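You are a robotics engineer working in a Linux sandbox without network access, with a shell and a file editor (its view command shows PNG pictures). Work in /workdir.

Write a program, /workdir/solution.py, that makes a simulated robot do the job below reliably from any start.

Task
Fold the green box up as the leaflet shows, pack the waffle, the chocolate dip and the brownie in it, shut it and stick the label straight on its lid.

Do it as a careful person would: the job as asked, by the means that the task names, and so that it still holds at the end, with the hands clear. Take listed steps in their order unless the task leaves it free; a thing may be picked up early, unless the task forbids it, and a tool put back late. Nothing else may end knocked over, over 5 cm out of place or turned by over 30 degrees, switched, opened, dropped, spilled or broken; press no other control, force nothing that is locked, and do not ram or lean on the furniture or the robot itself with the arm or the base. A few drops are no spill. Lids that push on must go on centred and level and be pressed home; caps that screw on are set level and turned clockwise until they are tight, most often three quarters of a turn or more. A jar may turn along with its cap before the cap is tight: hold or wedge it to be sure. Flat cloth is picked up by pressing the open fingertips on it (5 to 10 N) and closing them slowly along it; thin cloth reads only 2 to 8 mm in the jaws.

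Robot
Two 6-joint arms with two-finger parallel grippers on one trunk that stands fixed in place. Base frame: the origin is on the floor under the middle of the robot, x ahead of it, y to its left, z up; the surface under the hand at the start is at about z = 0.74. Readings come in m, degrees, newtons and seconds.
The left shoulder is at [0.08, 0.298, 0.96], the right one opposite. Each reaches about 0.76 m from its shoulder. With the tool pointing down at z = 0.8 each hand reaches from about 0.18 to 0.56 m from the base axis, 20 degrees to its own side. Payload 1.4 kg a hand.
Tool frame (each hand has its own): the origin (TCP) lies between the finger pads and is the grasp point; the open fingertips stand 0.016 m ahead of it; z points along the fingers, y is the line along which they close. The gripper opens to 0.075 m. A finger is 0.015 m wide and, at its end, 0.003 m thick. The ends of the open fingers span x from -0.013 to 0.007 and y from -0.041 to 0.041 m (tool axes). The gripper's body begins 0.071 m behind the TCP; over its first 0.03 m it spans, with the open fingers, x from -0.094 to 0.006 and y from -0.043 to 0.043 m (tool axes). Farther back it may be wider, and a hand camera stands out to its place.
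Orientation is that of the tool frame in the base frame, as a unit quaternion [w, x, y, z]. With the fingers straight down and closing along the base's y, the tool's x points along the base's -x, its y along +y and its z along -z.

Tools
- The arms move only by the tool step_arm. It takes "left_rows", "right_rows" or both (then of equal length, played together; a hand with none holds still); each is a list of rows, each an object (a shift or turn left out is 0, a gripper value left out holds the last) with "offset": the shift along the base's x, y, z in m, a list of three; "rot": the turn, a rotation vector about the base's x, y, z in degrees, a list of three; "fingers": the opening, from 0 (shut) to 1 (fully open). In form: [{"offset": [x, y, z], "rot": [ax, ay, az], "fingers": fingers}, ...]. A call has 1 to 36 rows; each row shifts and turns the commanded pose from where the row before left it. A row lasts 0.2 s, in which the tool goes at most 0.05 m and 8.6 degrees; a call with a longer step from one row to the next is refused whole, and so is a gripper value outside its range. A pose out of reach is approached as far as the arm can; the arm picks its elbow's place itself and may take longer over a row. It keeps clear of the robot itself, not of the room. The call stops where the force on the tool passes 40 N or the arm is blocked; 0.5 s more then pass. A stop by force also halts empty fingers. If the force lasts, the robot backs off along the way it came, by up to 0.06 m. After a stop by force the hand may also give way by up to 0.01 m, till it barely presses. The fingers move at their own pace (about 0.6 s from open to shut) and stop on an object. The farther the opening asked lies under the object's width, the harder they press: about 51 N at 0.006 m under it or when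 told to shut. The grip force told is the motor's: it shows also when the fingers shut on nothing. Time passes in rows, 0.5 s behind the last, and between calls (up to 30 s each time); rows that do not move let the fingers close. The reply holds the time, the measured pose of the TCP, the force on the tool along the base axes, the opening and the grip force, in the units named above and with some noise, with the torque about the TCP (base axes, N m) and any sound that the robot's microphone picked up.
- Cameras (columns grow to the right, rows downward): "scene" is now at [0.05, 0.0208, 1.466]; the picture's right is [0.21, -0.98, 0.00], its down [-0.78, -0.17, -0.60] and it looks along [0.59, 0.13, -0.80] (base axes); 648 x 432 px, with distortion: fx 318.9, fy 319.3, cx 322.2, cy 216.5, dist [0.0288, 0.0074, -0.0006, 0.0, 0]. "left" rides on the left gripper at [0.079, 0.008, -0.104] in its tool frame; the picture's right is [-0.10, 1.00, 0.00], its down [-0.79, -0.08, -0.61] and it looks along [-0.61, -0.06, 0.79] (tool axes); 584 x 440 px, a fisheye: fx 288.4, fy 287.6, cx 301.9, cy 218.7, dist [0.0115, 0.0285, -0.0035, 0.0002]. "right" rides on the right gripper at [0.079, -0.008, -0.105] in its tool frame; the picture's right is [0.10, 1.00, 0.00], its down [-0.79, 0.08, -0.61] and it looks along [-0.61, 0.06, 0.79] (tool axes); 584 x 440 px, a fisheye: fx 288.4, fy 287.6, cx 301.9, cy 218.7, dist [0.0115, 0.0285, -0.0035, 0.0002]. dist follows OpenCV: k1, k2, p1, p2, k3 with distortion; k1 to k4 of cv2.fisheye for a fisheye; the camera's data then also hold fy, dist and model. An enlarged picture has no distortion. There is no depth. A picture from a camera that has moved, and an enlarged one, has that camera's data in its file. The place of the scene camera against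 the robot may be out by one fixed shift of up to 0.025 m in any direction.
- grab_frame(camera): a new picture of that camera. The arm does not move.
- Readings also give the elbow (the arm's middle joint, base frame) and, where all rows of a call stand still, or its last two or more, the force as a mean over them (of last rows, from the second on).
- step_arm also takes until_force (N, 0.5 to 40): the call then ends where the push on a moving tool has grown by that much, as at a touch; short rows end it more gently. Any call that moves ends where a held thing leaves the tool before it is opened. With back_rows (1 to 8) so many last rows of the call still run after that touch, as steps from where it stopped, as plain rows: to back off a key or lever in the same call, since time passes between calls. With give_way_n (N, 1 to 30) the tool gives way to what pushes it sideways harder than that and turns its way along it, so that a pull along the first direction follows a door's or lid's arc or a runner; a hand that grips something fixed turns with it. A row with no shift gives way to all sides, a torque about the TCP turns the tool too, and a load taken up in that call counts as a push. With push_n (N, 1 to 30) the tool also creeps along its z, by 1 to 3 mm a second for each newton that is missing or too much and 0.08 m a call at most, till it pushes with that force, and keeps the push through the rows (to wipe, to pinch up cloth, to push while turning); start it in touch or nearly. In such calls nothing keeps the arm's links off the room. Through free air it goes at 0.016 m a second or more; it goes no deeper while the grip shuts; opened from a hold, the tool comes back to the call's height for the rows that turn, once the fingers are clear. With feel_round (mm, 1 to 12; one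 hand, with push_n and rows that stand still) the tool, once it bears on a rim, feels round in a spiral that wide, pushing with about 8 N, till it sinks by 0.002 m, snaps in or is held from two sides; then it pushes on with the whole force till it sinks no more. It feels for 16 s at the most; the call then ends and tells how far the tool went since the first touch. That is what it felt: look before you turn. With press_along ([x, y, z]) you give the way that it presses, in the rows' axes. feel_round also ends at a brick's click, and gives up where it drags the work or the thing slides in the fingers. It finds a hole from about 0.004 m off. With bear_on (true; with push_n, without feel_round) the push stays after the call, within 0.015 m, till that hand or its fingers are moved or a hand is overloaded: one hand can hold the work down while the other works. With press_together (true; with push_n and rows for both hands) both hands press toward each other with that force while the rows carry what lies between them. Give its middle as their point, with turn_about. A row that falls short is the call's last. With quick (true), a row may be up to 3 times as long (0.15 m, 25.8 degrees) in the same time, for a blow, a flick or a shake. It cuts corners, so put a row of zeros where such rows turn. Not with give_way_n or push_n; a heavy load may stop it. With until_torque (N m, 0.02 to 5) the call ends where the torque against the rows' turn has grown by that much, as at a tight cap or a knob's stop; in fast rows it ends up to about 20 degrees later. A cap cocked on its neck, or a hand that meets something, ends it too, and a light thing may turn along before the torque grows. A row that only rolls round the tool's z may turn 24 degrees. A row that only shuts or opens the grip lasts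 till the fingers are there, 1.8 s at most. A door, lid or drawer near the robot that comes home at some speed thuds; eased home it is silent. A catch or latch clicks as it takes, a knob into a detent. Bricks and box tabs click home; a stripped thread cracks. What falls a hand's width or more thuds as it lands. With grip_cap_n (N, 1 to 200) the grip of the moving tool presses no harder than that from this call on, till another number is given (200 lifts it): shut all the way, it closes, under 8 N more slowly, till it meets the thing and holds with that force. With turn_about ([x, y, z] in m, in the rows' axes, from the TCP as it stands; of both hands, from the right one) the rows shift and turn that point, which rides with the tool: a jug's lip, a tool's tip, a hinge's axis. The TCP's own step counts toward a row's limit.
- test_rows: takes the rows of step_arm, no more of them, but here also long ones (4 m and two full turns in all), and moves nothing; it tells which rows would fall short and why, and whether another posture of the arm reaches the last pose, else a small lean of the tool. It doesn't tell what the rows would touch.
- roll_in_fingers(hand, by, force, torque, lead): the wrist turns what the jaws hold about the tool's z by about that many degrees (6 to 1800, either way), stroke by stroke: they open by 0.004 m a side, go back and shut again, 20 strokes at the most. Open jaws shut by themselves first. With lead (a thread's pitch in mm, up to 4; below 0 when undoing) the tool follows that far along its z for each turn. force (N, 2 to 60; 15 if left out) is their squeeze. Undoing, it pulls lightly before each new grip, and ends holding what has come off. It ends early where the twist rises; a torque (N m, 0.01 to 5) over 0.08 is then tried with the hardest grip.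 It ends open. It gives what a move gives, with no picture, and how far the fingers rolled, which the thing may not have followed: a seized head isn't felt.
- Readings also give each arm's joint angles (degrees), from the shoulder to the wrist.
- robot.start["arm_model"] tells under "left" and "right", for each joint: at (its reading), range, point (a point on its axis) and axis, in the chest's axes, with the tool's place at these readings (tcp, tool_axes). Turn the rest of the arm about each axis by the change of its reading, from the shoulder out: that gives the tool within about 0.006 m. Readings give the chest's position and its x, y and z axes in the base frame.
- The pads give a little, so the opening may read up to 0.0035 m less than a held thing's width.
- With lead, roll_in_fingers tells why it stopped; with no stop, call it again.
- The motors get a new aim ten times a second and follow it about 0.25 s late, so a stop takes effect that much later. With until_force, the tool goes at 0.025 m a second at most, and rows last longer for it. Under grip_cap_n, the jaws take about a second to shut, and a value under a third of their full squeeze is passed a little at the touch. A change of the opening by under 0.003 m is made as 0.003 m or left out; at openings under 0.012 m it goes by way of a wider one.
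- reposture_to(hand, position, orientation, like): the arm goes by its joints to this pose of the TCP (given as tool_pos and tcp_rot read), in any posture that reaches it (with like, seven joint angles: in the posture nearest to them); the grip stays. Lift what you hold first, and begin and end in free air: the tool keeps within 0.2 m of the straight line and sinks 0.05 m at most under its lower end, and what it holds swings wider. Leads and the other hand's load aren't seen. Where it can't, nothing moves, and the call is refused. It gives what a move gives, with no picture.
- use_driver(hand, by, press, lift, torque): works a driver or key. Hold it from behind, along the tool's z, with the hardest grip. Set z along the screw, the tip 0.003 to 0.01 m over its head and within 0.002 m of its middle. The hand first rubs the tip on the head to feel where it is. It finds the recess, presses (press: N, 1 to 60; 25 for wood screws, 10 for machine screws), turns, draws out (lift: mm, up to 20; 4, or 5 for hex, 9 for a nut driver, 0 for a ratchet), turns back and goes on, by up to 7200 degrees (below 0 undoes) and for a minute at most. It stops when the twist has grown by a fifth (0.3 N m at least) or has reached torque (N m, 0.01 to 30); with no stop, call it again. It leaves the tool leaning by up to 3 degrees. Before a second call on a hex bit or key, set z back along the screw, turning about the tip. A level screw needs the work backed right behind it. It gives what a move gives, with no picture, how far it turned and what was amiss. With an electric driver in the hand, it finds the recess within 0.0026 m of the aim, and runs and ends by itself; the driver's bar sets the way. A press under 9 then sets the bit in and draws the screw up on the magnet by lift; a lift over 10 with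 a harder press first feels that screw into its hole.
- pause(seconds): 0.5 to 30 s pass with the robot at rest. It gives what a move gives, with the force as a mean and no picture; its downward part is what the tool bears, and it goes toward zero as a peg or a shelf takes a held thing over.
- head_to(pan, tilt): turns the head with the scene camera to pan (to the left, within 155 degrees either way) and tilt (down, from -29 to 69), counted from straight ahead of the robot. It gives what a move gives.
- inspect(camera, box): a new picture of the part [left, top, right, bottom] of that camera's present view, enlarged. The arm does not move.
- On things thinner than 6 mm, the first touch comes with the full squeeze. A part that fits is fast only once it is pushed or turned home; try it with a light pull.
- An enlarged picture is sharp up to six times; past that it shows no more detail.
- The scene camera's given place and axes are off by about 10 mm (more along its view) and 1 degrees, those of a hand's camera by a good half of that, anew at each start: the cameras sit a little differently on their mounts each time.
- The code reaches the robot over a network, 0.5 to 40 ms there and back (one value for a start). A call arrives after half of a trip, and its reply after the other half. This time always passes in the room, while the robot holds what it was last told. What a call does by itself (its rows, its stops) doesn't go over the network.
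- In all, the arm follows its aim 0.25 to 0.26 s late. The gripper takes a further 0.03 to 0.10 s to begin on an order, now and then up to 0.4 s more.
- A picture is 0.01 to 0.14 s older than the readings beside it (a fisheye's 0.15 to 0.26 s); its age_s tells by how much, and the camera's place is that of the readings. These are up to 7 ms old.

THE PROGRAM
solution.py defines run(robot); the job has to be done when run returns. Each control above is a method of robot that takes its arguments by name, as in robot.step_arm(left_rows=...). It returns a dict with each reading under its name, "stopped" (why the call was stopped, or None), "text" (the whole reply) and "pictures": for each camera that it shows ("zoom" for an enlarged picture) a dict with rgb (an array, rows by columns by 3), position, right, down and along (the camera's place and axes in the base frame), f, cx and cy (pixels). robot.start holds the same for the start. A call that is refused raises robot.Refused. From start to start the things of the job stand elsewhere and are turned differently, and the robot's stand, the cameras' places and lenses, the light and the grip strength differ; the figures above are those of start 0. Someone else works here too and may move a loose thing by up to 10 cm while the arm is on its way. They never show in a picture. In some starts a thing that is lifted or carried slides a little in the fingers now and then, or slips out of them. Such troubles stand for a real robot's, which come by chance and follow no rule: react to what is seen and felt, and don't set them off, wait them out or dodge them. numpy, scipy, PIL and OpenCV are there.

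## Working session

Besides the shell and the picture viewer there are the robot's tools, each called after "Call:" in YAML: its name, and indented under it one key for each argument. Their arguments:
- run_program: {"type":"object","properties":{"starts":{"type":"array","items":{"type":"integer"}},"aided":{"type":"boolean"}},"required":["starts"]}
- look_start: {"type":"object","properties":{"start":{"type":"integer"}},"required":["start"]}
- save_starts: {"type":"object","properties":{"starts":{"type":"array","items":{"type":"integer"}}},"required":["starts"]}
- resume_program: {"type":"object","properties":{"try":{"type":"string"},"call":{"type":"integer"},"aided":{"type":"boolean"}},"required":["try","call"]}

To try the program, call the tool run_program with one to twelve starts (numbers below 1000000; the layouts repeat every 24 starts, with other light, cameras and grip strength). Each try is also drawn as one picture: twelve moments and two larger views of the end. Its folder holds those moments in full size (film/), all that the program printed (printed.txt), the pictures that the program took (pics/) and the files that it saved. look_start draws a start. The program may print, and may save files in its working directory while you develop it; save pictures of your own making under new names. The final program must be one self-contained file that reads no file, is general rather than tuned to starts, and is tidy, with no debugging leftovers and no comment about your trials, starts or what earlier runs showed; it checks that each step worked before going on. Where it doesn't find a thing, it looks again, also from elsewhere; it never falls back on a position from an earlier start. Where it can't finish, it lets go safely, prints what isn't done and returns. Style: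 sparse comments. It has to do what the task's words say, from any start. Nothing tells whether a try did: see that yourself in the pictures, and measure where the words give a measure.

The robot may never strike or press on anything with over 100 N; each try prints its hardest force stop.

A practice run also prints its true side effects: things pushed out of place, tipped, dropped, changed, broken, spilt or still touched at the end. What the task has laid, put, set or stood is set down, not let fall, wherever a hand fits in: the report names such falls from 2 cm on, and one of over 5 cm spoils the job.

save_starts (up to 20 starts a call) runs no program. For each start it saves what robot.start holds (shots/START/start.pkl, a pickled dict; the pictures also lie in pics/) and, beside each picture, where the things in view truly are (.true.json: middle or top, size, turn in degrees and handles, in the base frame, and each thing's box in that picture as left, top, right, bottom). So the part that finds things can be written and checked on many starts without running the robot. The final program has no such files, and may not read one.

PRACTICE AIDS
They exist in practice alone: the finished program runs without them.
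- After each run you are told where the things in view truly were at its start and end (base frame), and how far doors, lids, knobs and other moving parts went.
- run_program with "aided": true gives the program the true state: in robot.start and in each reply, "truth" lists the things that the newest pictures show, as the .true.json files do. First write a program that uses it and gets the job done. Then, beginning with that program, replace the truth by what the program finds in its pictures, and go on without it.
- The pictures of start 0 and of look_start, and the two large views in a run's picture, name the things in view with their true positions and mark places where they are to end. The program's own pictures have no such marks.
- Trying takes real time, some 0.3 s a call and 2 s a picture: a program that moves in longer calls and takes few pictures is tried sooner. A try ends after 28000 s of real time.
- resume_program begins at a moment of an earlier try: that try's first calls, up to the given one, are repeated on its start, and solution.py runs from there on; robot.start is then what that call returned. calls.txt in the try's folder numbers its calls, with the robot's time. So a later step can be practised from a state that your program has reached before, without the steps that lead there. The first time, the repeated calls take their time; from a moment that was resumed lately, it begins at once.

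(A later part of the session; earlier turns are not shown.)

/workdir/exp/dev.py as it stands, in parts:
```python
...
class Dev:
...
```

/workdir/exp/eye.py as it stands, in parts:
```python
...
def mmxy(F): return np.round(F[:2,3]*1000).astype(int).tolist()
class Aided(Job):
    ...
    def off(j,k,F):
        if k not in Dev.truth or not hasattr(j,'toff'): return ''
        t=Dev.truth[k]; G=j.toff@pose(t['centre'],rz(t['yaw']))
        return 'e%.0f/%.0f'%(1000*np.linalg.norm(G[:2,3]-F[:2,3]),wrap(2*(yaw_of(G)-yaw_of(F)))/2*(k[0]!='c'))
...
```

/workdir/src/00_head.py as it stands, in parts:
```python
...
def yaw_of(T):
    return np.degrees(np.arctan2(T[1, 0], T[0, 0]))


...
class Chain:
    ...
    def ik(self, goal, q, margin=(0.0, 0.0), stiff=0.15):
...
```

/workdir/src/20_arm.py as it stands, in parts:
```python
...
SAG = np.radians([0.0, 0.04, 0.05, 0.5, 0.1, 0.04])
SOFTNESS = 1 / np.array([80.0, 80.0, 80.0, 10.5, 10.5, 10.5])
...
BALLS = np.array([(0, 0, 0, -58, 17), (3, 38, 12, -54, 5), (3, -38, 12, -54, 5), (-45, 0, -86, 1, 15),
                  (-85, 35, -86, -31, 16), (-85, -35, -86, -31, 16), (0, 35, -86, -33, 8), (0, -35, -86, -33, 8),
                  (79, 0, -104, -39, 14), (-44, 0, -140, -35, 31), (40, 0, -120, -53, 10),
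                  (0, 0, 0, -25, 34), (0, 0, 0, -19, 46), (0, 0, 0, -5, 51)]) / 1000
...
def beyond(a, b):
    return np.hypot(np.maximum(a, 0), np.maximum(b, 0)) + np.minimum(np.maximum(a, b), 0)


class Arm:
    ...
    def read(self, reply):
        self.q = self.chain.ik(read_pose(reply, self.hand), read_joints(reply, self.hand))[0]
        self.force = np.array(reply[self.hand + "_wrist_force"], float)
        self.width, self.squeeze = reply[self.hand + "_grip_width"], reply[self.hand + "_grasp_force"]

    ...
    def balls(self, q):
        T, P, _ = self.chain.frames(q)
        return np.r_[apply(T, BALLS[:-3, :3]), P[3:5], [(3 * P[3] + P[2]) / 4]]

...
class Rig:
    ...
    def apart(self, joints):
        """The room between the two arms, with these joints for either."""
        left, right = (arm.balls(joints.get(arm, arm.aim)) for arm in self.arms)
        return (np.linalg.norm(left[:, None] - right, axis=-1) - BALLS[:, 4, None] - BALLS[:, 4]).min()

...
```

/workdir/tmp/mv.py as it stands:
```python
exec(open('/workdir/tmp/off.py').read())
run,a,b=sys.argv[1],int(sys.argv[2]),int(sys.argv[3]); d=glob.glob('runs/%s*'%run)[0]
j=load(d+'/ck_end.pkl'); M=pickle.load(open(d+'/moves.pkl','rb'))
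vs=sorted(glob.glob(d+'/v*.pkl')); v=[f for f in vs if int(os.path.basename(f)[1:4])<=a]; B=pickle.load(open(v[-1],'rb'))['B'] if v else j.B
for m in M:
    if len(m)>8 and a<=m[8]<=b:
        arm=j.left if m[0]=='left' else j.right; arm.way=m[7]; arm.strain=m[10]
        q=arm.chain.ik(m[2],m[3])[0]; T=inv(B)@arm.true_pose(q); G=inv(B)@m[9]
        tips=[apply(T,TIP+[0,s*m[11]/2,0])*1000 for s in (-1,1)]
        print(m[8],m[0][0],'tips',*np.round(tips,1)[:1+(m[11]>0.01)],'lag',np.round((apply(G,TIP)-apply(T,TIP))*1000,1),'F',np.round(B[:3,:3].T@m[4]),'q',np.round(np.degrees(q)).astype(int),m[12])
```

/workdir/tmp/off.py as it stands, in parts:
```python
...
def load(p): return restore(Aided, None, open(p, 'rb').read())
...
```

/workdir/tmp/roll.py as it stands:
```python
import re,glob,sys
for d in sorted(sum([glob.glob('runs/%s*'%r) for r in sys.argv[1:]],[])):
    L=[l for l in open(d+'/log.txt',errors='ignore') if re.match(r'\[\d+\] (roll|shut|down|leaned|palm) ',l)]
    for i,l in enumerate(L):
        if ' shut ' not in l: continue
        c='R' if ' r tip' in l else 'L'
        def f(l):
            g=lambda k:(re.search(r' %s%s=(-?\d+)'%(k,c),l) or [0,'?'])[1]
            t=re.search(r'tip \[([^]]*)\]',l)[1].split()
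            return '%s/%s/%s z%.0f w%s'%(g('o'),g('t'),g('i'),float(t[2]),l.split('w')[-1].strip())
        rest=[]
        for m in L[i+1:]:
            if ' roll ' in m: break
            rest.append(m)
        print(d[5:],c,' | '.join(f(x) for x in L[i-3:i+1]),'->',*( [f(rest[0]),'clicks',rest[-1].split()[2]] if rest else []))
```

```bash
cd /workdir && cat > tmp/dr.py <<'P'
exec(open('/workdir/tmp/off.py').read())
import sys
d='runs/'+sys.argv[1]; j=load(d+'/ck_end.pkl'); M=pickle.load(open(d+'/moves.pkl','rb'))
for k,m in enumerate(M):
    hand,told,P,q,F,tq,aim,way,n,goal,strain=m[:11]
    if not int(sys.argv[2])<=n<=int(sys.argv[3]) or hand[0]!=sys.argv[4]: continue
    a=j.left if hand=='left' else j.right
    nxt=next((x[1] for x in M[k+1:] if x[0]==hand),told)
    qq=a.chain.ik(P,q)[0]; qt=a.chain.ik(nxt,aim)[0]
    print(n,'cmd',np.degrees(qt).round(0).astype(int).tolist(),'cmd-q',np.degrees(qt-qq).round(1).tolist(),'load',np.degrees((SOFTNESS+SAG)*strain).round(1).tolist(),'F',np.round(F).astype(int).tolist(),'w%.0f'%(1000*m[11]))
print(np.degrees(a.chain.low),np.degrees(a.chain.high))
P
OMP_NUM_THREADS=1 python3 tmp/dr.py 088_start123 411 437 r
```

```text
411 cmd [16, 4, 121, 19, 89, 25] cmd-q [-0.1, 0.0, 0.8, -1.2, 0.9, 0.6] load [0.0, 0.0, 0.0, 0.0, 0.0, 0.0] F [0, 0, 1] w14
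412 cmd [16, 15, 133, -3, 89, 25] cmd-q [-0.2, 0.4, 1.1, -1.2, 0.3, -0.1] load [0.0, 0.0, 0.0, 0.0, 0.0, 0.0] F [1, 0, 2] w14
413 cmd [22, 18, 127, -7, 79, 39] cmd-q [0.2, 0.7, -0.8, -0.9, -0.1, 0.6] load [0.4, -0.1, -0.2, -0.7, -1.2, 0.3] F [-2, -2, 1] w62
414 cmd [21, 28, 129, -21, 64, 47] cmd-q [-0.5, 0.9, 1.2, -0.6, -2.0, 0.3] load [0.8, 0.5, 0.1, 0.5, -1.1, 0.2] F [0, 0, 3] w62
415 cmd [24, 30, 127, -24, 62, 48] cmd-q [2.3, 1.7, -1.0, -2.3, -3.1, 1.6] load [2.1, 0.6, -0.2, -0.8, -3.9, 0.8] F [-6, -12, 9] w48
416 cmd [27, 28, 129, -15, 73, 44] cmd-q [1.6, 0.8, 1.2, 4.0, -1.0, -0.9] load [1.8, 2.2, 0.9, 3.4, -2.5, 0.1] F [2, -5, 6] w36
417 cmd [37, 32, 119, -3, 95, 40] cmd-q [1.5, 2.1, -0.3, 1.4, -2.7, 0.2] load [1.6, 1.8, 0.5, 0.4, -5.0, 0.9] F [-2, -7, 6] w37
418 cmd [45, 43, 100, 17, 118, 37] cmd-q [3.9, 7.2, -10.6, 11.2, 8.7, -1.6] load [0.8, 0.6, -0.1, -2.1, -3.4, 0.8] F [-2, -6, 5] w50
419 cmd [43, 43, 102, 19, 121, 37] cmd-q [2.8, 7.2, -8.5, 13.8, 11.0, -2.1] load [0.0, 0.6, 0.4, 0.6, -0.7, 0.1] F [1, 1, 1] w49
420 cmd [43, 43, 102, 19, 121, 37] cmd-q [3.1, 7.3, -8.8, 12.2, 10.1, -1.7] load [0.0, 0.6, 0.4, 0.6, -0.7, 0.1] F [-1, -2, 7] w23
421 cmd [43, 43, 102, 19, 121, 37] cmd-q [3.2, 7.3, -8.9, 12.2, 10.1, -1.8] load [0.0, 0.6, 0.4, 0.6, -0.7, 0.1] F [0, -2, 6] w22
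422 cmd [43, 43, 102, 19, 121, 37] cmd-q [3.1, 7.3, -8.7, 12.0, 10.8, -1.8] load [0.0, 0.6, 0.4, 0.6, -0.7, 0.1] F [1, 0, 2] w30
423 cmd [43, 46, 103, 21, 117, 38] cmd-q [3.1, 8.5, -8.4, 14.6, 9.1, -0.6] load [0.0, 2.9, 1.7, 2.8, -3.3, 0.4] F [2, -1, 9] w30
424 cmd [43, 41, 100, 17, 122, 37] cmd-q [2.9, 3.7, -11.2, 10.2, 12.7, -2.2] load [0.0, 0.0, 0.0, 0.0, 0.0, 0.0] F [-1, -1, -4] w30
425 cmd [43, 41, 100, 17, 122, 37] cmd-q [3.2, 4.2, -11.1, 8.6, 11.1, -2.1] load [0.0, 0.0, 0.0, 0.0, 0.0, 0.0] F [2, 0, -5] w8
426 cmd [43, 41, 100, 17, 122, 37] cmd-q [3.2, 4.2, -11.1, 8.6, 11.1, -2.1] load [0.0, 0.0, 0.0, 0.0, 0.0, 0.0] F [2, -1, -5] w8
427 cmd [43, 41, 100, 17, 122, 37] cmd-q [3.2, 4.2, -11.1, 8.6, 11.1, -2.1] load [0.0, 0.0, 0.0, 0.0, 0.0, 0.0] F [1, -2, -4] w9
428 cmd [39, 34, 113, 5, 112, 36] cmd-q [2.4, 1.3, -7.8, 8.2, 7.4, -1.9] load [0.0, 0.0, 0.0, 0.0, 0.0, 0.0] F [5, 7, -6] w14
429 cmd [39, 40, 116, 13, 109, 36] cmd-q [3.0, 7.6, -5.9, 16.9, 6.3, -1.6] load [0.0, 4.1, 2.7, 6.7, -3.0, -0.0] F [0, 4, 9] w16
430 cmd [39, 40, 116, 13, 109, 36] cmd-q [3.3, 7.6, -6.0, 16.9, 7.2, -1.8] load [0.0, 4.1, 2.7, 6.7, -3.0, -0.0] F [3, 3, 8] w17
431 cmd [41, 35, 119, -10, 119, 34] cmd-q [3.4, 2.9, -8.0, 5.5, 12.4, -3.1] load [0.0, 0.0, 0.0, 0.0, 0.0, 0.0] F [1, 0, -3] w17
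432 cmd [41, 42, 121, -5, 116, 34] cmd-q [3.4, 9.5, -6.2, 11.8, 9.4, -1.9] load [0.0, 3.5, 2.1, 4.9, -1.3, 0.0] F [-6, -6, 26] w17
433 cmd [41, 44, 122, -2, 116, 34] cmd-q [3.7, 10.9, -5.3, 15.1, 8.7, -1.7] load [0.0, 5.5, 3.3, 7.7, -2.1, 0.0] F [-6, -5, 31] w17
434 cmd [37, 31, 127, -19, 108, 36] cmd-q [3.5, -0.0, -7.5, 10.5, 8.8, -0.8] load [0.0, 0.0, 0.0, 0.0, 0.0, 0.0] F [-1, 0, -2] w26
435 cmd [37, 31, 127, -19, 108, 36] cmd-q [3.6, -0.1, -7.4, 11.0, 11.9, -2.1] load [0.0, 0.0, 0.0, 0.0, 0.0, 0.0] F [-1, 0, -1] w48
436 cmd [42, 10, 138, -5, 111, 40] cmd-q [4.7, 2.4, -7.0, 14.4, 13.5, -0.9] load [0.0, 0.0, 0.0, 0.0, 0.0, 0.0] F [3, 1, -1] w48
437 cmd [-41, 7, 96, 80, 92, -15] cmd-q [6.7, -0.9, 0.2, -2.7, 10.7, -1.1] load [0.0, 0.0, 0.0, 0.0, 0.0, 0.0] F [-1, 2, -2] w48
[-148.  -88.    2.  -88.    2. -118.] [173. 118. 175.  88. 178. 118.]
```

```bash
cd /workdir && cat > tmp/t3.py <<'P'
exec(open('/workdir/tmp/off.py').read())
import glob,sys
for d in sorted(glob.glob('runs/08[78]_start*')):
    try: j=load(d+'/ck_free.pkl')
    except Exception: continue
    n0=Dev.n; M=pickle.load(open(d+'/moves.pkl','rb'))
    n0=pickle.load(open(d+'/ck_free.pkl','rb'))[0]
    last={}
    for k,m in enumerate(M):
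        hand,told,P,q,F,tq,aim,way,n,goal,strain=m[:11]
        a=j.left if hand=='left' else j.right
        nxt=next((x[1] for x in M[k+1:] if x[0]==hand),told)
        last[a]=(a.chain.ik(nxt,aim)[0],a.chain.ik(P,q)[0])
        if n==n0+9 and hand=='right':
            cl,cr=last[j.left][0],last[j.right][0]
            l,r=j.left.balls(cl),j.right.balls(cr)
            D=np.linalg.norm(l[:,None]-r,axis=-1)-BALLS[:,4,None]-BALLS[:,4]
            i=np.unravel_index(D.argmin(),D.shape)
            x,y,z=r.T; trunk=np.minimum(beyond(x - 0.224, z - 0.911), beyond(np.hypot(x - 0.065, np.abs(y) - 0.3) - 0.118, z - 1.064))-BALLS[:,3]
            print(d[5:],mmxy(j.B),'%.0f'%yaw_of(j.B),'apart %.0f'%(1000*D.min()),[int(x) for x in i],'meas %.0f'%(1000*j.apart({a:last[a][1] for a in j.arms})),'trunk %.0f'%(1000*trunk.min()),'cmd-q',np.degrees(cr-last[j.right][1]).round(0).astype(int).tolist(), 'L',np.degrees(cl).round().astype(int).tolist())
P
OMP_NUM_THREADS=1 python3 tmp/t3.py
```

```text
Traceback (most recent call last):
  File "/workdir/tmp/t3.py", line 20, in <module>
    print(d[5:],mmxy(j.B),'%.0f'%yaw_of(j.B),'apart %.0f'%(1000*D.min()),[int(x) for x in i],'meas %.0f'%(1000*j.apart({a:last[a][1] for a in j.arms})),'trunk %.0f'%(1000*trunk.min()),'cmd-q',np.degrees(cr-last[j.right][1]).round(0).astype(int).tolist(), 'L',np.degrees(cl).round().astype(int).tolist())
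                ^^^^
NameError: name 'mmxy' is not defined
```

```bash
cd /workdir && sed -i 's/mmxy(j.B)/np.round(j.B[:2,3]*1000).astype(int).tolist()/' tmp/t3.py && OMP_NUM_THREADS=1 python3 tmp/t3.py
```

```text
087_start104 [427, 36] -85 apart 11 [12, 12] meas 18 trunk 122 cmd-q [1, 3, -2, 1, 0, 0] L [30, 32, 117, 17, 109, 41]
087_start107 [429, 43] -86 apart 16 [12, 12] meas 10 trunk 134 cmd-q [1, 3, -2, 4, 3, -3] L [31, 33, 124, 8, 115, 38]
087_start88 [437, 66] -89 apart 18 [12, 12] meas 22 trunk 137 cmd-q [1, 4, -2, 4, 4, -3] L [26, 32, 123, 9, 109, 29]
087_start89 [425, 45] -87 apart 27 [12, 12] meas 26 trunk 127 cmd-q [1, 3, -1, 2, 1, -3] L [28, 32, 121, 11, 107, 34]
087_start90 [427, 45] -87 apart 18 [12, 12] meas 23 trunk 136 cmd-q [1, 3, -3, 5, 4, -3] L [28, 34, 118, 10, 108, 32]
087_start91 [427, 43] -91 apart 14 [12, 12] meas 22 trunk 115 cmd-q [2, 4, -4, 6, 5, -3] L [29, 34, 117, 14, 110, 34]
087_start92 [425, 45] -91 apart 10 [12, 12] meas 12 trunk 110 cmd-q [1, 2, -2, 3, 3, -3] L [27, 35, 116, 16, 107, 29]
087_start93 [430, 56] -84 apart 14 [12, 12] meas 21 trunk 143 cmd-q [2, 4, -4, 5, 5, -4] L [29, 31, 122, 13, 110, 38]
087_start94 [426, 43] -89 apart 9 [12, 12] meas 20 trunk 125 cmd-q [2, 6, -6, 7, 7, -3] L [30, 34, 119, 12, 111, 35]
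087_start95 [431, 65] -91 apart 25 [12, 12] meas 21 trunk 125 cmd-q [1, 2, 0, 2, 1, -2] L [24, 33, 124, 4, 107, 23]
087_start96 [431, 87] -89 apart 14 [12, 12] meas 14 trunk 130 cmd-q [0, 0, 0, 1, 1, 0] L [22, 28, 120, 2, 108, 31]
088_start108 [430, 37] -86 apart 16 [12, 12] meas 0 trunk 128 cmd-q [0, 2, 0, 3, 4, -2] L [32, 34, 122, 9, 115, 33]
088_start109 [438, 72] -88 apart 30 [12, 12] meas 19 trunk 135 cmd-q [0, 1, 2, 2, 2, -1] L [24, 32, 123, 8, 106, 31]
088_start110 [454, 51] -93 apart -2 [12, 12] meas 10 trunk 132 cmd-q [1, 6, -7, 11, 9, -2] L [28, 38, 113, 15, 117, 40]
088_start111 [428, 45] -87 apart 34 [12, 12] meas 15 trunk 130 cmd-q [0, 2, 0, 3, 1, 0] L [31, 33, 128, 0, 114, 32]
088_start115 [430, 37] -92 apart 19 [12, 12] meas 16 trunk 119 cmd-q [0, 4, -3, 6, 5, -2] L [29, 35, 118, 12, 109, 31]
088_start116 [422, 43] -91 apart 13 [12, 12] meas 11 trunk 108 cmd-q [0, 3, -1, 5, 4, -2] L [27, 35, 118, 14, 107, 28]
088_start117 [430, 43] -89 apart 19 [12, 12] meas 19 trunk 135 cmd-q [0, 0, 0, 0, 0, 0] L [29, 29, 115, 8, 109, 36]
088_start123 [417, 46] -91 apart 4 [12, 12] meas 20 trunk 102 cmd-q [3, 7, -8, 14, 11, -2] L [31, 32, 121, 12, 112, 35]
088_start128 [423, 44] -88 apart 26 [12, 12] meas 16 trunk 115 cmd-q [0, 2, -1, 4, 3, -1] L [28, 32, 124, 9, 109, 34]
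088_start131 [425, 45] -84 apart 22 [12, 12] meas 15 trunk 131 cmd-q [0, 3, -3, 5, 5, -2] L [29, 32, 122, 12, 111, 39]
088_start143 [447, 63] -98 apart 12 [12, 12] meas 9 trunk 127 cmd-q [0, 2, 0, 3, 2, -1] L [24, 37, 114, 14, 105, 25]
```

```bash
cd /workdir && awk -F'[][]' '$2>=415 && $2<=560' runs/088_start110/log.txt | sed 's/box \[[^]]*\] //; s/tilt 0 //' | cut -c1-190 | head -75
```

```text
[415] palm 0 -91 | B=90 feL=92 beL=110 oL=32 tL=26 feR=90 beR=90 oR=90 tR=70 iR=108 r tip [102.5   9.5   7.8] err [  2.5 -20.5  -2.2] F [ 2. -2. 35.] g1.7 w14
[418] again -90 | B=89 feL=92 beL=109 oL=32 tL=26 feR=90 beR=90 oR=90 tR=70 iR=108 r tip [106.8  12.9  13.8] err [  6.8 -17.1  -5.2] F [-2.  1. -1.] g45.2 w11
[421] palm 0 -90 | B=89 feL=92 beL=109 oL=32 tL=26 feR=90 beR=90 oR=90 tR=70 iR=108 r tip [104.4  10.6   7.8] err [  4.4 -19.4  -2.2] F [ 3. -4. 37.] g0.1 w14
[424] again -90 | B=89 feL=92 beL=109 oL=32 tL=26 feR=90 beR=90 oR=90 tR=70 iR=109 r tip [105.4  14.   15.1] err [  5.4 -16.   -3.9] F [-0. -0.  0.] g34.8 w11
[427] palm 0 -90 | B=89 feL=92 beL=109 oL=32 tL=26 feR=90 beR=90 oR=90 tR=70 iR=108 r tip [104.6  12.6   9. ] err [  4.6 -17.4  -1. ] F [ 2. -5. 38.] g0.1 w14
[430] again -90 | B=89 feL=92 beL=109 oL=32 tL=26 feR=90 beR=90 oR=90 tR=70 iR=109 r tip [105.8  14.2  15.1] err [  5.8 -15.8  -3.9] F [-2.  2. -0.] g36.1 w11
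[433] palm 0 -90 | B=89 feL=92 beL=109 oL=32 tL=26 feR=90 beR=90 oR=90 tR=70 iR=108 r tip [104.   12.4   9.1] err [  4.  -17.6  -0.9] F [ 2. -3. 35.] g0.1 w14
[438] look outerR topR innerR [451, 47] -91 ERR[1, 3, 0] F=87 B=90 feL=97/92 beL=106 oL=34 tL=29 feR=97 beR=92 oR=89 tR=91 iR=90/109!  1120/76 
[441] roll -93 | feL=92 beL=112 oL=32 tL=26 feR=90 beR=90 oR=90 tR=69 iR=109 wR=-2 r tip [83.9 16.1 79. ] err [-0.1 -1.9  2.5] F [ 6. -4.  2.] g1.9 w70
[442] roll -94 | feL=92 beL=114 oL=32 tL=26 feR=91 beR=91 oR=90 tR=69 iR=109 wR=-6 r tip [83.1 14.3 75.1] err [-3.9 -3.7  5.1] F [ 7. -3.  6.] g1.3 w48
[443] roll -94 | feL=92 beL=114 oL=32 tL=26 feR=90 beR=90 oR=90 tR=57 iR=75 wR=-4 r tip [84.7  1.3 56.5] err [ -5.5 -16.7  -5.5] F [ 1.  2. -1.] g0.4 w36
[444] roll -94 | B=89 feL=92 beL=114 oL=32 tL=26 feR=90 beR=90 oR=90 tR=63 iR=72 r tip [79.2 -0.  39.6] err [ -7.5 -18.   -5.3] F [ 4. -3.  2.] g0.6 w37
[445] roll -94 | B=89 feL=92 beL=114 oL=32 tL=26 feR=90 beR=90 oR=87 tR=66 iR=77 r tip [75.1  5.7 20.6] err [-13.5 -12.3   0.2] F [ 2. -2.  1.] g1.0 w49
[448] shut -93 | B=89 feL=92 beL=114 oL=32 tL=26 feR=90 beR=90 oR=90 tR=69 iR=111 r tip [89.7  5.  15.9] err [  1.  -13.   -4.5] F [ 1. -2.  3.] g36.0 w9
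[451] down 0 -92 | B=89 feL=92 beL=111 oL=32 tL=26 feR=90 beR=90 oR=90 tR=69 iR=107 r tip [97.4  9.  17.1] err [-2.6 -9.  -4.9] F [-3.  2.  9.] g13.4 w14
[453] leaned 0 -90 | B=89 feL=92 beL=109 oL=32 tL=26 feR=90 beR=90 oR=90 tR=70 iR=105 r tip [100.1  14.6  18.5] err [  0.1 -15.4   1.5] F [ 0.  0. -1.] g2.2 w15
[454] palm 0 -90 | B=89 feL=92 beL=109 oL=32 tL=26 feR=90 beR=90 oR=90 tR=71 iR=105 r tip [98.4 19.5 15.1] err [ -1.6 -10.5   5.1] F [ 3. -3. 21.] g7.2 w15
[455] palm 0 -90 | B=89 feL=92 beL=109 oL=32 tL=26 feR=90 beR=90 oR=90 tR=71 iR=104 r tip [98.6 19.6 14.3] err [ -1.4 -10.4   4.3] F [ 3. -4. 26.] g8.1 w15
[456] palm 0 -90 | B=89 feL=92 beL=109 oL=32 tL=26 feR=90 beR=90 oR=90 tR=71 iR=104 r tip [100.7  17.2   9.4] err [  0.7 -12.8  -0.6] F [ 0. -0. 29.] g7.6 w15
[457] palm 0 -90 | B=89 feL=92 beL=109 oL=32 tL=26 feR=90 beR=90 oR=90 tR=71 iR=104 r tip [100.   17.5   9.7] err [  0.  -12.5  -0.3] F [-0. -2. 33.] g8.0 w15
[459] again -90 | B=89 feL=92 beL=109 oL=32 tL=26 feR=90 beR=90 oR=90 tR=71 iR=105 r tip [100.1  18.8  15.6] err [  0.1 -11.2  -3.4] F [-3.  4. -3.] g56.3 w14
[462] palm 0 -90 | B=89 feL=92 beL=109 oL=32 tL=26 feR=90 beR=90 oR=90 tR=71 iR=105 r tip [98.6 16.8  9.6] err [ -1.4 -13.2  -0.4] F [ 2. -1. 33.] g0.2 w17
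[465] again -90 | B=89 feL=92 beL=109 oL=32 tL=26 feR=90 beR=90 oR=90 tR=70 iR=106 r tip [100.2  18.1  15.5] err [  0.2 -11.9  -3.5] F [-3.  3. -0.] g44.6 w13
[468] palm 0 -90 | B=89 feL=92 beL=109 oL=32 tL=26 feR=90 beR=90 oR=90 tR=71 iR=105 r tip [99.1 16.9  9.8] err [ -0.9 -13.1  -0.2] F [ 0. -2. 32.] g0.2 w17
[471] again -90 | B=89 feL=92 beL=109 oL=32 tL=26 feR=90 beR=90 oR=90 tR=70 iR=106 r tip [100.5  18.2  15.2] err [  0.5 -11.8  -3.8] F [-3.  1.  0.] g39.2 w13
[474] palm 0 -90 | B=89 feL=92 beL=108 oL=32 tL=26 feR=90 beR=90 oR=90 tR=71 iR=105 r tip [99.6 16.8  9.3] err [ -0.4 -13.2  -0.7] F [-0. -2. 32.] g0.1 w16
[479] look outerR topR innerR [447, 46] -90 ERR[1, 3, 1] F=87 B=91 lid=-3 feL=96/92 beL=106 oL=34 tL=28 feR=98 beR=92 oR=88 tR=98 iR=80/106!  1136/87 
[482] roll -93 | feL=91 beL=111 oL=32 tL=26 feR=90 beR=90 oR=90 tR=69 iR=106 wR=-2 r tip [83.9 16.2 77.9] err [-0.1 -1.8  1.4] F [ 6. -4.  2.] g1.2 w70
[483] roll -93 | feL=91 beL=113 oL=32 tL=26 feR=90 beR=91 oR=90 tR=69 iR=106 wR=-6 r tip [82.7 14.5 74. ] err [-4.2 -3.5  4. ] F [ 6. -1.  6.] g1.4 w48
[484] roll -94 | feL=91 beL=114 oL=32 tL=26 feR=90 beR=91 oR=90 tR=54 iR=66 wR=-2 r tip [83.9 -3.1 53.7] err [ -6.3 -21.1  -8.2] F [ 1.  2. -1.] g0.0 w36
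[485] roll -94 | B=89 feL=91 beL=114 oL=32 tL=26 feR=90 beR=91 oR=90 tR=62 iR=73 r tip [78.2 -1.5 38.9] err [ -8.6 -19.5  -6. ] F [ 3. -3.  2.] g0.7 w37
[486] roll -94 | B=89 feL=91 beL=114 oL=32 tL=26 feR=90 beR=91 oR=87 tR=66 iR=78 r tip [74.4  6.  20.5] err [-14.3 -12.    0.1] F [ 4. -4.  1.] g1.0 w49
[489] shut -93 | B=89 feL=91 beL=113 oL=32 tL=26 feR=90 beR=90 oR=90 tR=69 iR=111 r tip [89.   4.1 16.4] err [  0.3 -13.9  -4. ] F [0. 1. 4.] g32.8 w9
[492] down 0 -92 | B=89 feL=91 beL=110 oL=32 tL=26 feR=90 beR=90 oR=90 tR=69 iR=108 r tip [99.3  8.5 18. ] err [-0.7 -9.5 -4. ] F [-4.  3. 11.] g14.0 w13
[494] leaned 0 -90 | B=89 feL=91 beL=108 oL=32 tL=26 feR=90 beR=90 oR=90 tR=70 iR=106 r tip [102.1  13.8  18.2] err [  2.1 -16.2   1.2] F [-1.  2. -1.] g2.0 w15
[495] palm 0 -90 | B=89 feL=91 beL=108 oL=32 tL=26 feR=90 beR=90 oR=90 tR=70 iR=106 r tip [100.3  19.6  15.5] err [  0.3 -10.4   5.5] F [ 2. -4. 20.] g6.9 w14
[496] palm 0 -90 | B=89 feL=91 beL=108 oL=32 tL=26 feR=90 beR=90 oR=90 tR=70 iR=106 r tip [100.7  18.4  13.2] err [  0.7 -11.6   3.2] F [ 2. -3. 27.] g5.9 w14
[497] palm 0 -90 | B=89 feL=91 beL=108 oL=32 tL=26 feR=90 beR=90 oR=90 tR=70 iR=106 r tip [101.2  15.9   9.7] err [  1.2 -14.1  -0.3] F [ 2. -3. 31.] g6.2 w14
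[499] again -90 | B=89 feL=91 beL=108 oL=32 tL=26 feR=90 beR=90 oR=90 tR=70 iR=106 r tip [102.3  18.2  15.3] err [  2.3 -11.8  -3.7] F [-3.  3. -4.] g57.4 w13
[502] palm 0 -90 | B=89 feL=91 beL=108 oL=32 tL=26 feR=90 beR=90 oR=90 tR=70 iR=106 r tip [102.6  16.8   9.9] err [  2.6 -13.2  -0.1] F [-1. -1. 29.] g0.0 w15
[505] again -90 | B=89 feL=91 beL=108 oL=32 tL=26 feR=90 beR=90 oR=90 tR=70 iR=107 r tip [102.3  18.7  15.8] err [  2.3 -11.3  -3.2] F [-4.  2.  1.] g39.4 w13
[508] palm 0 -90 | B=89 feL=91 beL=108 oL=32 tL=26 feR=90 beR=90 oR=90 tR=70 iR=106 r tip [102.   16.6   9.6] err [  2.  -13.4  -0.4] F [ 2. -2. 32.] g0.1 w15
[511] again -90 | B=89 feL=91 beL=108 oL=32 tL=26 feR=90 beR=90 oR=90 tR=70 iR=107 r tip [102.9  18.   15.9] err [  2.9 -12.   -3.1] F [-3.  3. -1.] g57.2 w12
[514] palm 0 -90 | B=89 feL=91 beL=108 oL=32 tL=26 feR=90 beR=90 oR=90 tR=70 iR=107 r tip [102.4  16.2   9.6] err [  2.4 -13.8  -0.4] F [ 1. -3. 31.] g0.0 w16
[519] look outerR topR innerR [446, 45] -91 ERR[0, 3, 1] F=87 B=90 lid=-2 feL=96/91 beL=106 oL=34 tL=28 feR=98 beR=92 oR=88 tR=102 iR=77/107!  1117/101 
[522] roll -93 | feL=91 beL=111 oL=31 tL=26 feR=90 beR=90 oR=90 tR=69 iR=108 wR=-2 r tip [84.  15.1 77.7] err [-0.  -2.9  1.2] F [ 7. -4.  3.] g1.4 w70
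[523] roll -94 | feL=91 beL=113 oL=31 tL=26 feR=90 beR=91 oR=90 tR=69 iR=108 wR=-6 r tip [82.  14.4 73.3] err [-4.9 -3.6  3.3] F [ 5. -2.  4.] g1.4 w48
[524] roll -94 | feL=91 beL=114 oL=31 tL=26 feR=90 beR=90 oR=90 tR=61 iR=88 wR=-2 r tip [83.5 -2.1 54.3] err [ -6.7 -20.1  -7.6] F [ 1.  2. -2.] g0.4 w36
[525] roll -94 | B=89 feL=91 beL=114 oL=31 tL=26 feR=90 beR=90 oR=90 tR=63 iR=73 r tip [77.7 -1.2 38.9] err [ -9.  -19.2  -6. ] F [ 3. -3.  2.] g1.3 w37
[526] roll -94 | B=89 feL=91 beL=114 oL=31 tL=26 feR=90 beR=90 oR=87 tR=66 iR=78 r tip [73.4  6.5 19.8] err [-15.2 -11.5  -0.5] F [ 3. -3.  1.] g0.4 w50
[529] shut -94 | B=89 feL=91 beL=113 oL=31 tL=26 feR=90 beR=90 oR=90 tR=69 iR=111 r tip [87.6  5.7 16.5] err [ -1.  -12.3  -3.8] F [ 2. -1.  4.] g31.2 w9
[532] down 0 -92 | B=89 feL=91 beL=110 oL=31 tL=26 feR=90 beR=90 oR=90 tR=68 iR=108 r tip [97.4  9.4 18.2] err [-2.6 -8.6 -3.8] F [-4.  1. 11.] g15.0 w14
[534] leaned 0 -91 | B=89 feL=91 beL=109 oL=31 tL=26 feR=90 beR=90 oR=90 tR=70 iR=105 r tip [100.   15.8  19.5] err [  0.  -14.2   2.5] F [-0.  1.  0.] g1.6 w15
[535] palm 0 -90 | B=89 feL=91 beL=108 oL=31 tL=26 feR=90 beR=90 oR=90 tR=70 iR=105 r tip [99.  20.  15.5] err [ -1.  -10.    5.5] F [ 3. -4. 20.] g6.0 w15
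[536] palm 0 -90 | B=89 feL=91 beL=108 oL=31 tL=26 feR=90 beR=90 oR=90 tR=71 iR=105 r tip [98.2 19.1 14.3] err [ -1.8 -10.9   4.3] F [ 3. -4. 26.] g5.8 w15
[537] palm 0 -90 | B=89 feL=91 beL=108 oL=31 tL=26 feR=90 beR=90 oR=90 tR=71 iR=105 r tip [100.2  16.9   9.7] err [  0.2 -13.1  -0.3] F [ 2. -2. 29.] g6.2 w15
[538] palm 0 -90 | B=89 feL=91 beL=108 oL=31 tL=26 feR=90 beR=90 oR=90 tR=71 iR=105 r tip [99.7 17.4  9.7] err [ -0.3 -12.6  -0.3] F [ 1. -2. 32.] g5.4 w15
[540] again -91 | B=89 feL=91 beL=108 oL=31 tL=26 feR=90 beR=90 oR=90 tR=70 iR=106 r tip [100.8  18.8  15.7] err [  0.8 -11.2  -3.3] F [-3.  2. -4.] g38.0 w13
[543] palm 0 -90 | B=89 feL=91 beL=108 oL=31 tL=26 feR=90 beR=90 oR=90 tR=71 iR=105 r tip [99.4 17.   9.6] err [ -0.6 -13.   -0.4] F [ 0. -1. 33.] g0.0 w17
[546] again -90 | B=89 feL=91 beL=108 oL=31 tL=26 feR=90 beR=90 oR=90 tR=70 iR=106 r tip [100.7  18.5  15.7] err [  0.7 -11.5  -3.3] F [-3.  3.  0.] g35.5 w13
[549] palm 0 -90 | B=89 feL=91 beL=108 oL=31 tL=26 feR=90 beR=90 oR=90 tR=71 iR=106 r tip [99.6 17.2  9.7] err [ -0.4 -12.8  -0.3] F [ 1. -0. 33.] g0.1 w17
[552] again -90 | B=89 feL=91 beL=108 oL=31 tL=26 feR=90 beR=90 oR=90 tR=70 iR=107 r tip [100.8  18.3  15.7] err [  0.8 -11.7  -3.3] F [-4.  3. -0.] g35.2 w13
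[555] palm 0 -90 | B=89 feL=91 beL=108 oL=31 tL=26 feR=90 beR=90 oR=90 tR=71 iR=106 r tip [100.3  17.3   9.5] err [  0.3 -12.7  -0.5] F [ 0. -1. 35.] g0.0 w16
[560] look outerR topR innerR [444, 46] -92  F=87 B=90 lid=-2 feL=96/91 beL=106/109 oL=33 tL=28 feR=98 beR=92/89 oR=51 tR=92 iR=23  1173/42 
```

```bash
cd /workdir && awk -F'[][]' '$2>=262 && $2<=352' runs/088_start126/log.txt | cut -c1-200 | head -50; python3 tmp/mv.py 088_start126 300 317 | cut -c1-170
```

```text
[262] aim right [-2.2 -0.1  0.3] 0.49
[263] look front,fearL,fearR [423, 115] -90  F=90/89 feL=99/92 beL=97 oL=32 tL=30 feR=89/91 beR=96 oR=33 tR=28  1221/52 
[263] CKPT fold_right call 263
[263] == lock_sides cpu 35
[274] look  [423, 115] -90  F=90 feL=94 beL=97 oL=34 tL=29 feR=89 beR=98 oR=33 tR=28/25  1290/21 
[285] trying the jaws have missed the back ear
[292] look back [424, 115] -90  F=90 feL=94 beL=97 oL=33 tL=31/28 feR=89 beR=96 oR=33 tR=29  1701/45 
[297] look back,bearL [424, 116] -90  F=90 feL=95 beL=97/95 oL=34 tL=30 feR=89 beR=95 oR=33 tR=29  1865/62 
[304] look  [424, 116] -90  F=90 feL=94 beL=97 oL=34 tL=30 feR=91 beR=98 oR=33 tR=29/25  1284/29 
[316] STOPPED stopped in row 4 (right hand): the arm was blocked; the commanded pose is now the measured one
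[316] trying stopped in row 4 (right hand): the arm was blocked; the commanded pose is now the measured one
[324] aim right [ -7.1  -5.8 -15.9] 2.83
[325] look back [417, 109] -90  F=87 feL=94 beL=96 oL=32 tL=31/28 feR=87 beR=96 oR=32 tR=29  1696/92 
[331] aim left [-0.1 -2.   0.7] 0.06
[332] look back,bearL [417, 109] -90  F=87 feL=94 beL=97/94 oL=33 tL=29 feR=87 beR=96 oR=31 tR=29  1828/93 
[339] look  [417, 109] -90  F=87 feL=94 beL=97 oL=33 tL=29 feR=90/86 beR=96 oR=31 tR=29/25  1268/17 
[349] STOPPED stopped in row 4 (right hand): the arm was blocked; the commanded pose is now the measured one
[349] trying stopped in row 4 (right hand): the arm was blocked; the commanded pose is now the measured one
300 r tips [-6.8  2.7 10.3] lag [-1.6  0.2  1.7] F [ 2. -2.  1.] q [ 45  49  98 -13  88  57]  oF2
301 r tips [-7.6  3.1  1.5] lag [-0.7 -0.1 -1.5] F [ 3. -3.  3.] q [ 45  51  98 -15  88  57]  oF1
302 r tips [-9.5  1.9 -0.4] lag [1.1 1.  0.4] F [-1. -1. 20.] q [ 46  51  98 -14  88  57]  oF2
303 r tips [-9.4  1.9 -0.5] lag [1.  1.  0.5] F [-1. -0. 20.] q [ 45  51  98 -14  88  57]  oF1
305 l tips [-70.9 112.8 103. ] [-115.7  112.5  106.5] lag [-4.2 -6.7  6.4] F [-0. -5. -2.] q [11 61 38 74 93 10]  oF19
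306 l tips [-74.4 100.8  56.7] [-119.2  100.8   60.9] lag [-1.4  5.1  7.1] F [-0.  2.  1.] q [11 61 48 66 93 10]  oF19
307 l tips [-74.5 103.5  58.6] [-119.2  103.5   62.7] lag [-1.4  2.4  5.3] F [ 0. -6. -0.] q [11 61 48 66 93 10]  oF19
308 l tips [-75.1 107.6  66.2] [-119.8  107.4   70.2] lag [-0.7 -1.6 -2.3] F [-1. -6.  0.] q [10 61 46 67 93 10]  oF20
309 l tips [-77.4 102.8  61.2] [-122.1  102.5   65.1] lag [1.5 3.2 2.7] F [1. 0. 1.] q [10 62 47 67 93 10]  oF20
310 l tips [-76.4 104.6  60.2] [-121.1  104.2   63.9] lag [0.6 1.5 3.8] F [ 1.  2. -1.] q [10 61 47 66 93 10]  oF19
311 l tips [-76.9 103.8  31.6] [-121.6  103.5   35.4] lag [1.  2.3 2.4] F [-0.  0.  1.] q [10 63 52 61 93 10]  oF20
312 l tips [-76.3 103.8  29.6] [-121.   103.6   33.3] lag [0.4 2.2 4.4] F [-1. -2.  0.] q [10 63 52 60 93 10]  oF20
313 l tips [-77.3 104.   29.5] [-122.   103.8   33.6] lag [1.5 2.  4.3] F [-1. -5.  0.] q [10 63 51 61 93 10]  oF20
314 l tips [-76.5 106.4  34.6] [-121.2  106.2   38.7] lag [ 0.6 -0.4 -0.8] F [-0. -1. -2.] q [11 63 50 61 93 10]  oF20
315 l tips [-96.8 106.1  36.8] lag [-0.2 -0.2 -1.1] F [ 0. -0. -1.] q [11 63 50 61 94 10]  oF21
316 r tips [-14.5   8.   11.1] lag [  6.1  -5.1 -11.1] F [ 0. -2.  4.] q [ 45  51  98 -15  88  56]  oF1
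317 l tips [-96.6 105.6  36.9] lag [ 0.3 -0.  -0. ] F [-0. -0.  0.] q [11 63 50 61 94 10]  oF6
```

```bash
cd /workdir && awk -F'[][]' '$2>=385 && $2<=415' runs/088_start110/log.txt | sed 's/tilt 0 //; s/feL=.*feR/feR/' | cut -c1-190; OMP_NUM_THREADS=1 python3 tmp/dr.py 088_start110 396 412 r | cut -c1-150; python3 tmp/roll.py 088 2>&1 | head -40 | cut -c1-200
```

```text
[386] look back [427, 53] -89  F=86 B=90/88 lid=-2 feR=92 beR=108/94! oR=31 tR=29  1334/133 
[388] look back [431, 54] -91  F=86 B=90/88 lid=-2 feR=95 beR=110/94! oR=30 tR=29  1298/180 
[390] look back [438, 54] -94  F=86 B=91/89 feR=95 beR=87/94 oR=30 tR=29  1318/151 
[392] look back [454, 51] -93  F=86 B=91/89 feR=96 beR=87/94 oR=30 tR=29  1270/150 
[394] CKPT free call 394
[397] roll box [0.448, 0.055, 0.742] -92 | B=90 feL=92 beL=111 oL=32 tL=26 beR=94 oR=74 tR=38 iR=5 wR=1 r tip [130.7  16.1  98.6] err [-4.2 -1.9  2.1] F [ 3. -3.  1.] g0.2 w62
[398] roll box [0.447, 0.056, 0.742] -93 | feR=91 beR=94 oR=90 tR=47 iR=8 wR=1 r tip [88.7 11.8 75.5] err [-6.8 -6.2 -1. ] F [ 1. -2.  3.] g0.0 w62
[399] roll box [0.446, 0.059, 0.741] -92 | feR=95 beR=102 oR=91 tR=49 iR=8 wR=-1 r tip [86.1 12.3 71.6] err [-0.8 -5.7  1.6] F [11. -6.  8.] g2.9 w49
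[400] roll box [0.446, 0.061, 0.741] -92 | feR=98 beR=110 oR=91 tR=69 iR=10 wR=-2 r tip [85.9 13.1 63.3] err [-4.3 -4.9  1.3] F [5. 1. 6.] g2.8 w37
[401] roll box [0.446, 0.062, 0.741] -92 | B=90 feR=91 beR=94 oR=90 tR=91 iR=44 r tip [81.4  8.4 37.1] err [-5.4 -9.6 -7.8] F [ 5. -2.  4.] g1.5 w37
[402] roll box [0.445, 0.062, 0.741] -92 | B=90 feR=91 beR=94 oR=90 tR=92 iR=46 r tip [75.7  9.1 20.8] err [-12.9  -8.9   0.5] F [ 5. -4.  3.] g1.8 w49
[405] shut box [0.445, 0.063, 0.741] -92 | B=90 feR=90 beR=90 oR=90 tR=70 iR=110 r tip [92.9  6.2 17.7] err [  4.3 -11.8  -2.6] F [ 2. -0.  5.] g33.2 w9
[408] down 0 box [0.443, 0.055, 0.741] -92 | B=90 feR=90 beR=90 oR=90 tR=70 iR=108 r tip [101.2   6.2  18.5] err [  1.2 -11.8  -3.5] F [-3.  1. 13.] g12.6 w12
[411] leaned 0 box [0.444, 0.054, 0.742] -91 | B=90 feR=90 beR=90 oR=90 tR=70 iR=108 r tip [103.1   9.   12.1] err [  3.1 -21.   -4.9] F [-1.  1. -2.] g4.3 w14
[412] palm 0 box [0.445, 0.054, 0.741] -91 | B=90 feR=90 beR=90 oR=90 tR=70 iR=108 r tip [101.   11.9  13.1] err [  1.  -18.1   3.1] F [ 5. -4. 24.] g2.2 w14
[413] palm 0 box [0.445, 0.054, 0.741] -91 | B=90 feR=90 beR=90 oR=90 tR=70 iR=108 r tip [101.4  11.6  11.5] err [  1.4 -18.4   1.5] F [ 3. -3. 28.] g2.3 w14
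[414] palm 0 box [0.445, 0.054, 0.741] -91 | B=90 feR=90 beR=90 oR=90 tR=70 iR=108 r tip [103.    9.3   7.6] err [  3.  -20.7  -2.4] F [ 2. -2. 30.] g2.5 w14
[415] palm 0 box [0.445, 0.054, 0.741] -91 | B=90 feR=90 beR=90 oR=90 tR=70 iR=108 r tip [102.5   9.5   7.8] err [  2.5 -20.5  -2.2] F [ 2. -2. 35.] g1.7 w14
396 cmd [16, 19, 129, -7, 89, 24] cmd-q [-0.4, 1.2, 0.4, -0.8, 0.1, -0.4] load [0.0, 0.0, 0.0, 0.0, 0.0, 0.0] F [0, 0, 2] w14
397 cmd [23, 21, 122, -9, 79, 38] cmd-q [0.1, 1.3, -1.2, -0.9, -0.2, 0.3] load [0.4, -0.1, -0.2, -0.8, -1.2, 0.3] F [-3, -3, 1] w62
398 cmd [22, 32, 122, -22, 64, 46] cmd-q [-0.4, 1.6, -0.5, 0.0, -1.6, 0.3] load [0.8, 0.6, 0.1, 0.5, -1.1, 0.2] F [-2, -1, 3] w62
399 cmd [25, 33, 121, -25, 62, 48] cmd-q [2.3, 2.3, -1.2, -2.5, -3.2, 1.6] load [2.2, 0.7, -0.2, -0.8, -3.7, 0.8] F [-6, -11, 7] w49
400 cmd [27, 32, 123, -15, 73, 43] cmd-q [1.6, 1.7, 1.1, 4.5, -1.0, -0.7] load [1.9, 2.4, 1.0, 3.8, -2.4, 0.1] F [1, -6, 6] w37
401 cmd [36, 35, 113, -3, 94, 39] cmd-q [1.0, 2.2, -0.5, 1.4, -3.2, 0.4] load [1.7, 2.0, 0.6, 0.9, -4.9, 0.9] F [-2, -5, 4] w37
402 cmd [44, 46, 92, 17, 118, 36] cmd-q [2.6, 6.2, -8.9, 8.2, 6.5, -1.2] load [0.8, 0.7, 0.0, -1.9, -3.4, 0.8] F [-4, -4, 3] w49
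403 cmd [42, 46, 94, 20, 120, 35] cmd-q [1.4, 6.0, -7.4, 10.9, 8.7, -1.8] load [0.0, 0.7, 0.4, 0.8, -0.7, 0.1] F [1, 0, 1] w49
404 cmd [42, 46, 94, 20, 120, 35] cmd-q [1.7, 6.1, -7.4, 8.6, 6.4, -2.2] load [0.0, 0.7, 0.4, 0.8, -0.7, 0.1] F [-1, -1, 3] w10
405 cmd [42, 46, 94, 20, 120, 35] cmd-q [1.7, 6.1, -7.4, 8.6, 6.4, -2.2] load [0.0, 0.7, 0.4, 0.8, -0.7, 0.1] F [0, -2, 5] w9
406 cmd [42, 46, 94, 20, 120, 35] cmd-q [1.8, 6.0, -7.3, 8.4, 6.4, -2.4] load [0.0, 0.7, 0.4, 0.8, -0.7, 0.1] F [-2, -1, 5] w9
407 cmd [38, 37, 106, 4, 111, 34] cmd-q [1.2, 1.7, -5.8, 5.6, 4.5, -0.4] load [0.0, 0.0, 0.0, 0.0, 0.0, 0.0] F [2, 2, -2] w11
408 cmd [38, 44, 109, 13, 108, 34] cmd-q [1.6, 8.3, -3.6, 15.3, 3.3, -0.4] load [0.0, 4.5, 2.9, 7.9, -2.8, -0.1] F [1, 3, 13] w12
409 cmd [38, 44, 109, 13, 108, 34] cmd-q [1.9, 7.4, -3.6, 15.2, 4.7, -1.3] load [0.0, 4.5, 2.9, 7.9, -2.8, -0.1] F [3, 3, 8] w14
410 cmd [38, 44, 109, 13, 108, 34] cmd-q [1.9, 7.5, -3.7, 15.4, 4.8, -1.4] load [0.0, 4.5, 2.9, 7.9, -2.8, -0.1] F [2, 2, 12] w14
411 cmd [40, 38, 112, -11, 118, 32] cmd-q [2.1, 2.2, -6.0, 3.6, 9.4, -1.6] load [0.0, 0.0, 0.0, 0.0, 0.0, 0.0] F [1, 1, -2] w14
412 cmd [40, 45, 114, -5, 116, 32] cmd-q [2.0, 9.0, -4.1, 10.6, 6.8, -1.5] load [0.0, 3.8, 2.3, 5.9, -1.1, -0.2] F [-5, -5, 24] w14
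[-148.  -88.    2.  -88.    2. -118.] [173. 118. 175.  88. 178. 118.]
088_start108 R 91/65/15 z66 w36 | 90/99/36 z40 w35 | 90/99/46 z19 w50 | 90/71/109 z21 w13 -> 90/80/101 z19 w10 clicks 2
088_start108 L 90/71/10 z64 w36 | 90/99/32 z42 w36 | 90/99/49 z17 w50 | 90/71/109 z17 w17 -> 90/79/101 z18 w9 clicks 2
088_start109 R 91/58/18 z66 w37 | 91/77/42 z50 w36 | 90/96/50 z18 w50 | 90/68/112 z19 w14 -> 90/73/107 z19 w9 clicks 2
088_start109 L 90/69/12 z65 w37 | 90/99/34 z41 w36 | 90/99/51 z17 w48 | 90/70/110 z18 w16 -> 90/78/102 z18 w9 clicks 2
088_start110 R 91/69/10 z63 w37 | 90/91/44 z37 w37 | 90/92/46 z21 w49 | 90/70/110 z18 w9 -> 90/70/108 z18 w12 clicks 0
088_start110 R 90/57/75 z56 w36 | 90/63/72 z40 w37 | 87/66/77 z21 w49 | 90/69/111 z16 w9 -> 90/69/107 z17 w14 clicks 0
088_start110 R 90/54/66 z54 w36 | 90/62/73 z39 w37 | 87/66/78 z20 w49 | 90/69/111 z16 w9 -> 90/69/108 z18 w13 clicks 0
088_start110 R 90/61/88 z54 w36 | 90/63/73 z39 w37 | 87/66/78 z20 w50 | 90/69/111 z16 w9 -> 90/68/108 z18 w14 clicks 0
088_start110 R 90/50/65 z54 w36 | 90/63/73 z40 w36 | 87/65/78 z19 w50 | 90/69/111 z15 w9 -> 90/69/106 z16 w15 clicks 0
088_start111 R 91/64/13 z66 w36 | 91/69/42 z56 w37 | 90/87/60 z20 w50 | 90/67/113 z21 w15 -> 90/75/105 z19 w9 clicks 2
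088_start111 L 90/69/14 z63 w37 | 90/99/31 z42 w35 | 90/99/49 z19 w49 | 90/70/110 z19 w17 -> 90/80/101 z17 w9 clicks 2
088_start115 R 90/72/14 z63 w36 | 90/99/39 z38 w35 | 90/99/45 z20 w48 | 90/70/110 z19 w11 -> 90/73/107 z20 w10 clicks 2
088_start115 L 90/73/10 z63 w37 | 90/99/34 z42 w35 | 90/99/49 z17 w50 | 90/69/111 z19 w16 -> 90/80/100 z17 w9 clicks 2
088_start116 R 91/66/14 z63 w37 | 91/80/46 z46 w37 | 90/99/47 z17 w48 | 90/70/110 z17 w12 -> 90/78/102 z16 w10 clicks 2
088_start116 L 90/78/13 z61 w36 | 90/99/34 z40 w36 | 90/99/51 z17 w48 | 90/69/111 z17 w17 -> 90/71/109 z11 w9 clicks 2
088_start117 R 90/73/22 z61 w36 | 90/97/30 z45 w37 | 90/99/41 z25 w50 | 90/70/110 z21 w12 -> 90/78/102 z21 w10 clicks 2
088_start117 L 90/80/13 z63 w36 | 90/99/31 z46 w37 | 90/99/52 z16 w48 | 90/69/111 z18 w17 -> 90/78/102 z17 w9 clicks 2
088_start123 R 91/76/11 z60 w36 | 90/99/32 z40 w37 | 90/99/38 z24 w50 | 90/89/75 z21 w22 -> 90/75/104 z10 w16 clicks 2
088_start128 R 91/67/15 z64 w37 | 90/97/38 z40 w36 | 90/98/48 z17 w50 | 90/71/109 z18 w13 -> 90/80/100 z17 w10 clicks 2
088_start128 L 90/76/12 z62 w36 | 90/99/37 z40 w36 | 90/99/50 z14 w48 | 90/69/111 z15 w16 -> 90/80/100 z16 w9 clicks 2
088_start131 R 91/63/15 z66 w37 | 90/99/36 z38 w37 | 90/99/46 z18 w49 | 90/69/111 z18 w12 -> 90/79/101 z17 w10 clicks 2
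088_start131 L 90/77/11 z63 w37 | 90/99/36 z41 w36 | 90/99/49 z18 w52 | 90/69/111 z19 w18 -> 90/74/106 z13 w9 clicks 2
088_start143 R 91/61/13 z67 w37 | 90/88/45 z41 w37 | 90/92/54 z18 w49 | 90/68/112 z18 w14 -> 90/74/106 z18 w9 clicks 2
088_start143 L 90/71/12 z64 w36 | 90/99/34 z40 w37 | 90/99/49 z16 w50 | 90/69/111 z17 w16 -> 90/80/100 z16 w9 clicks 2
```

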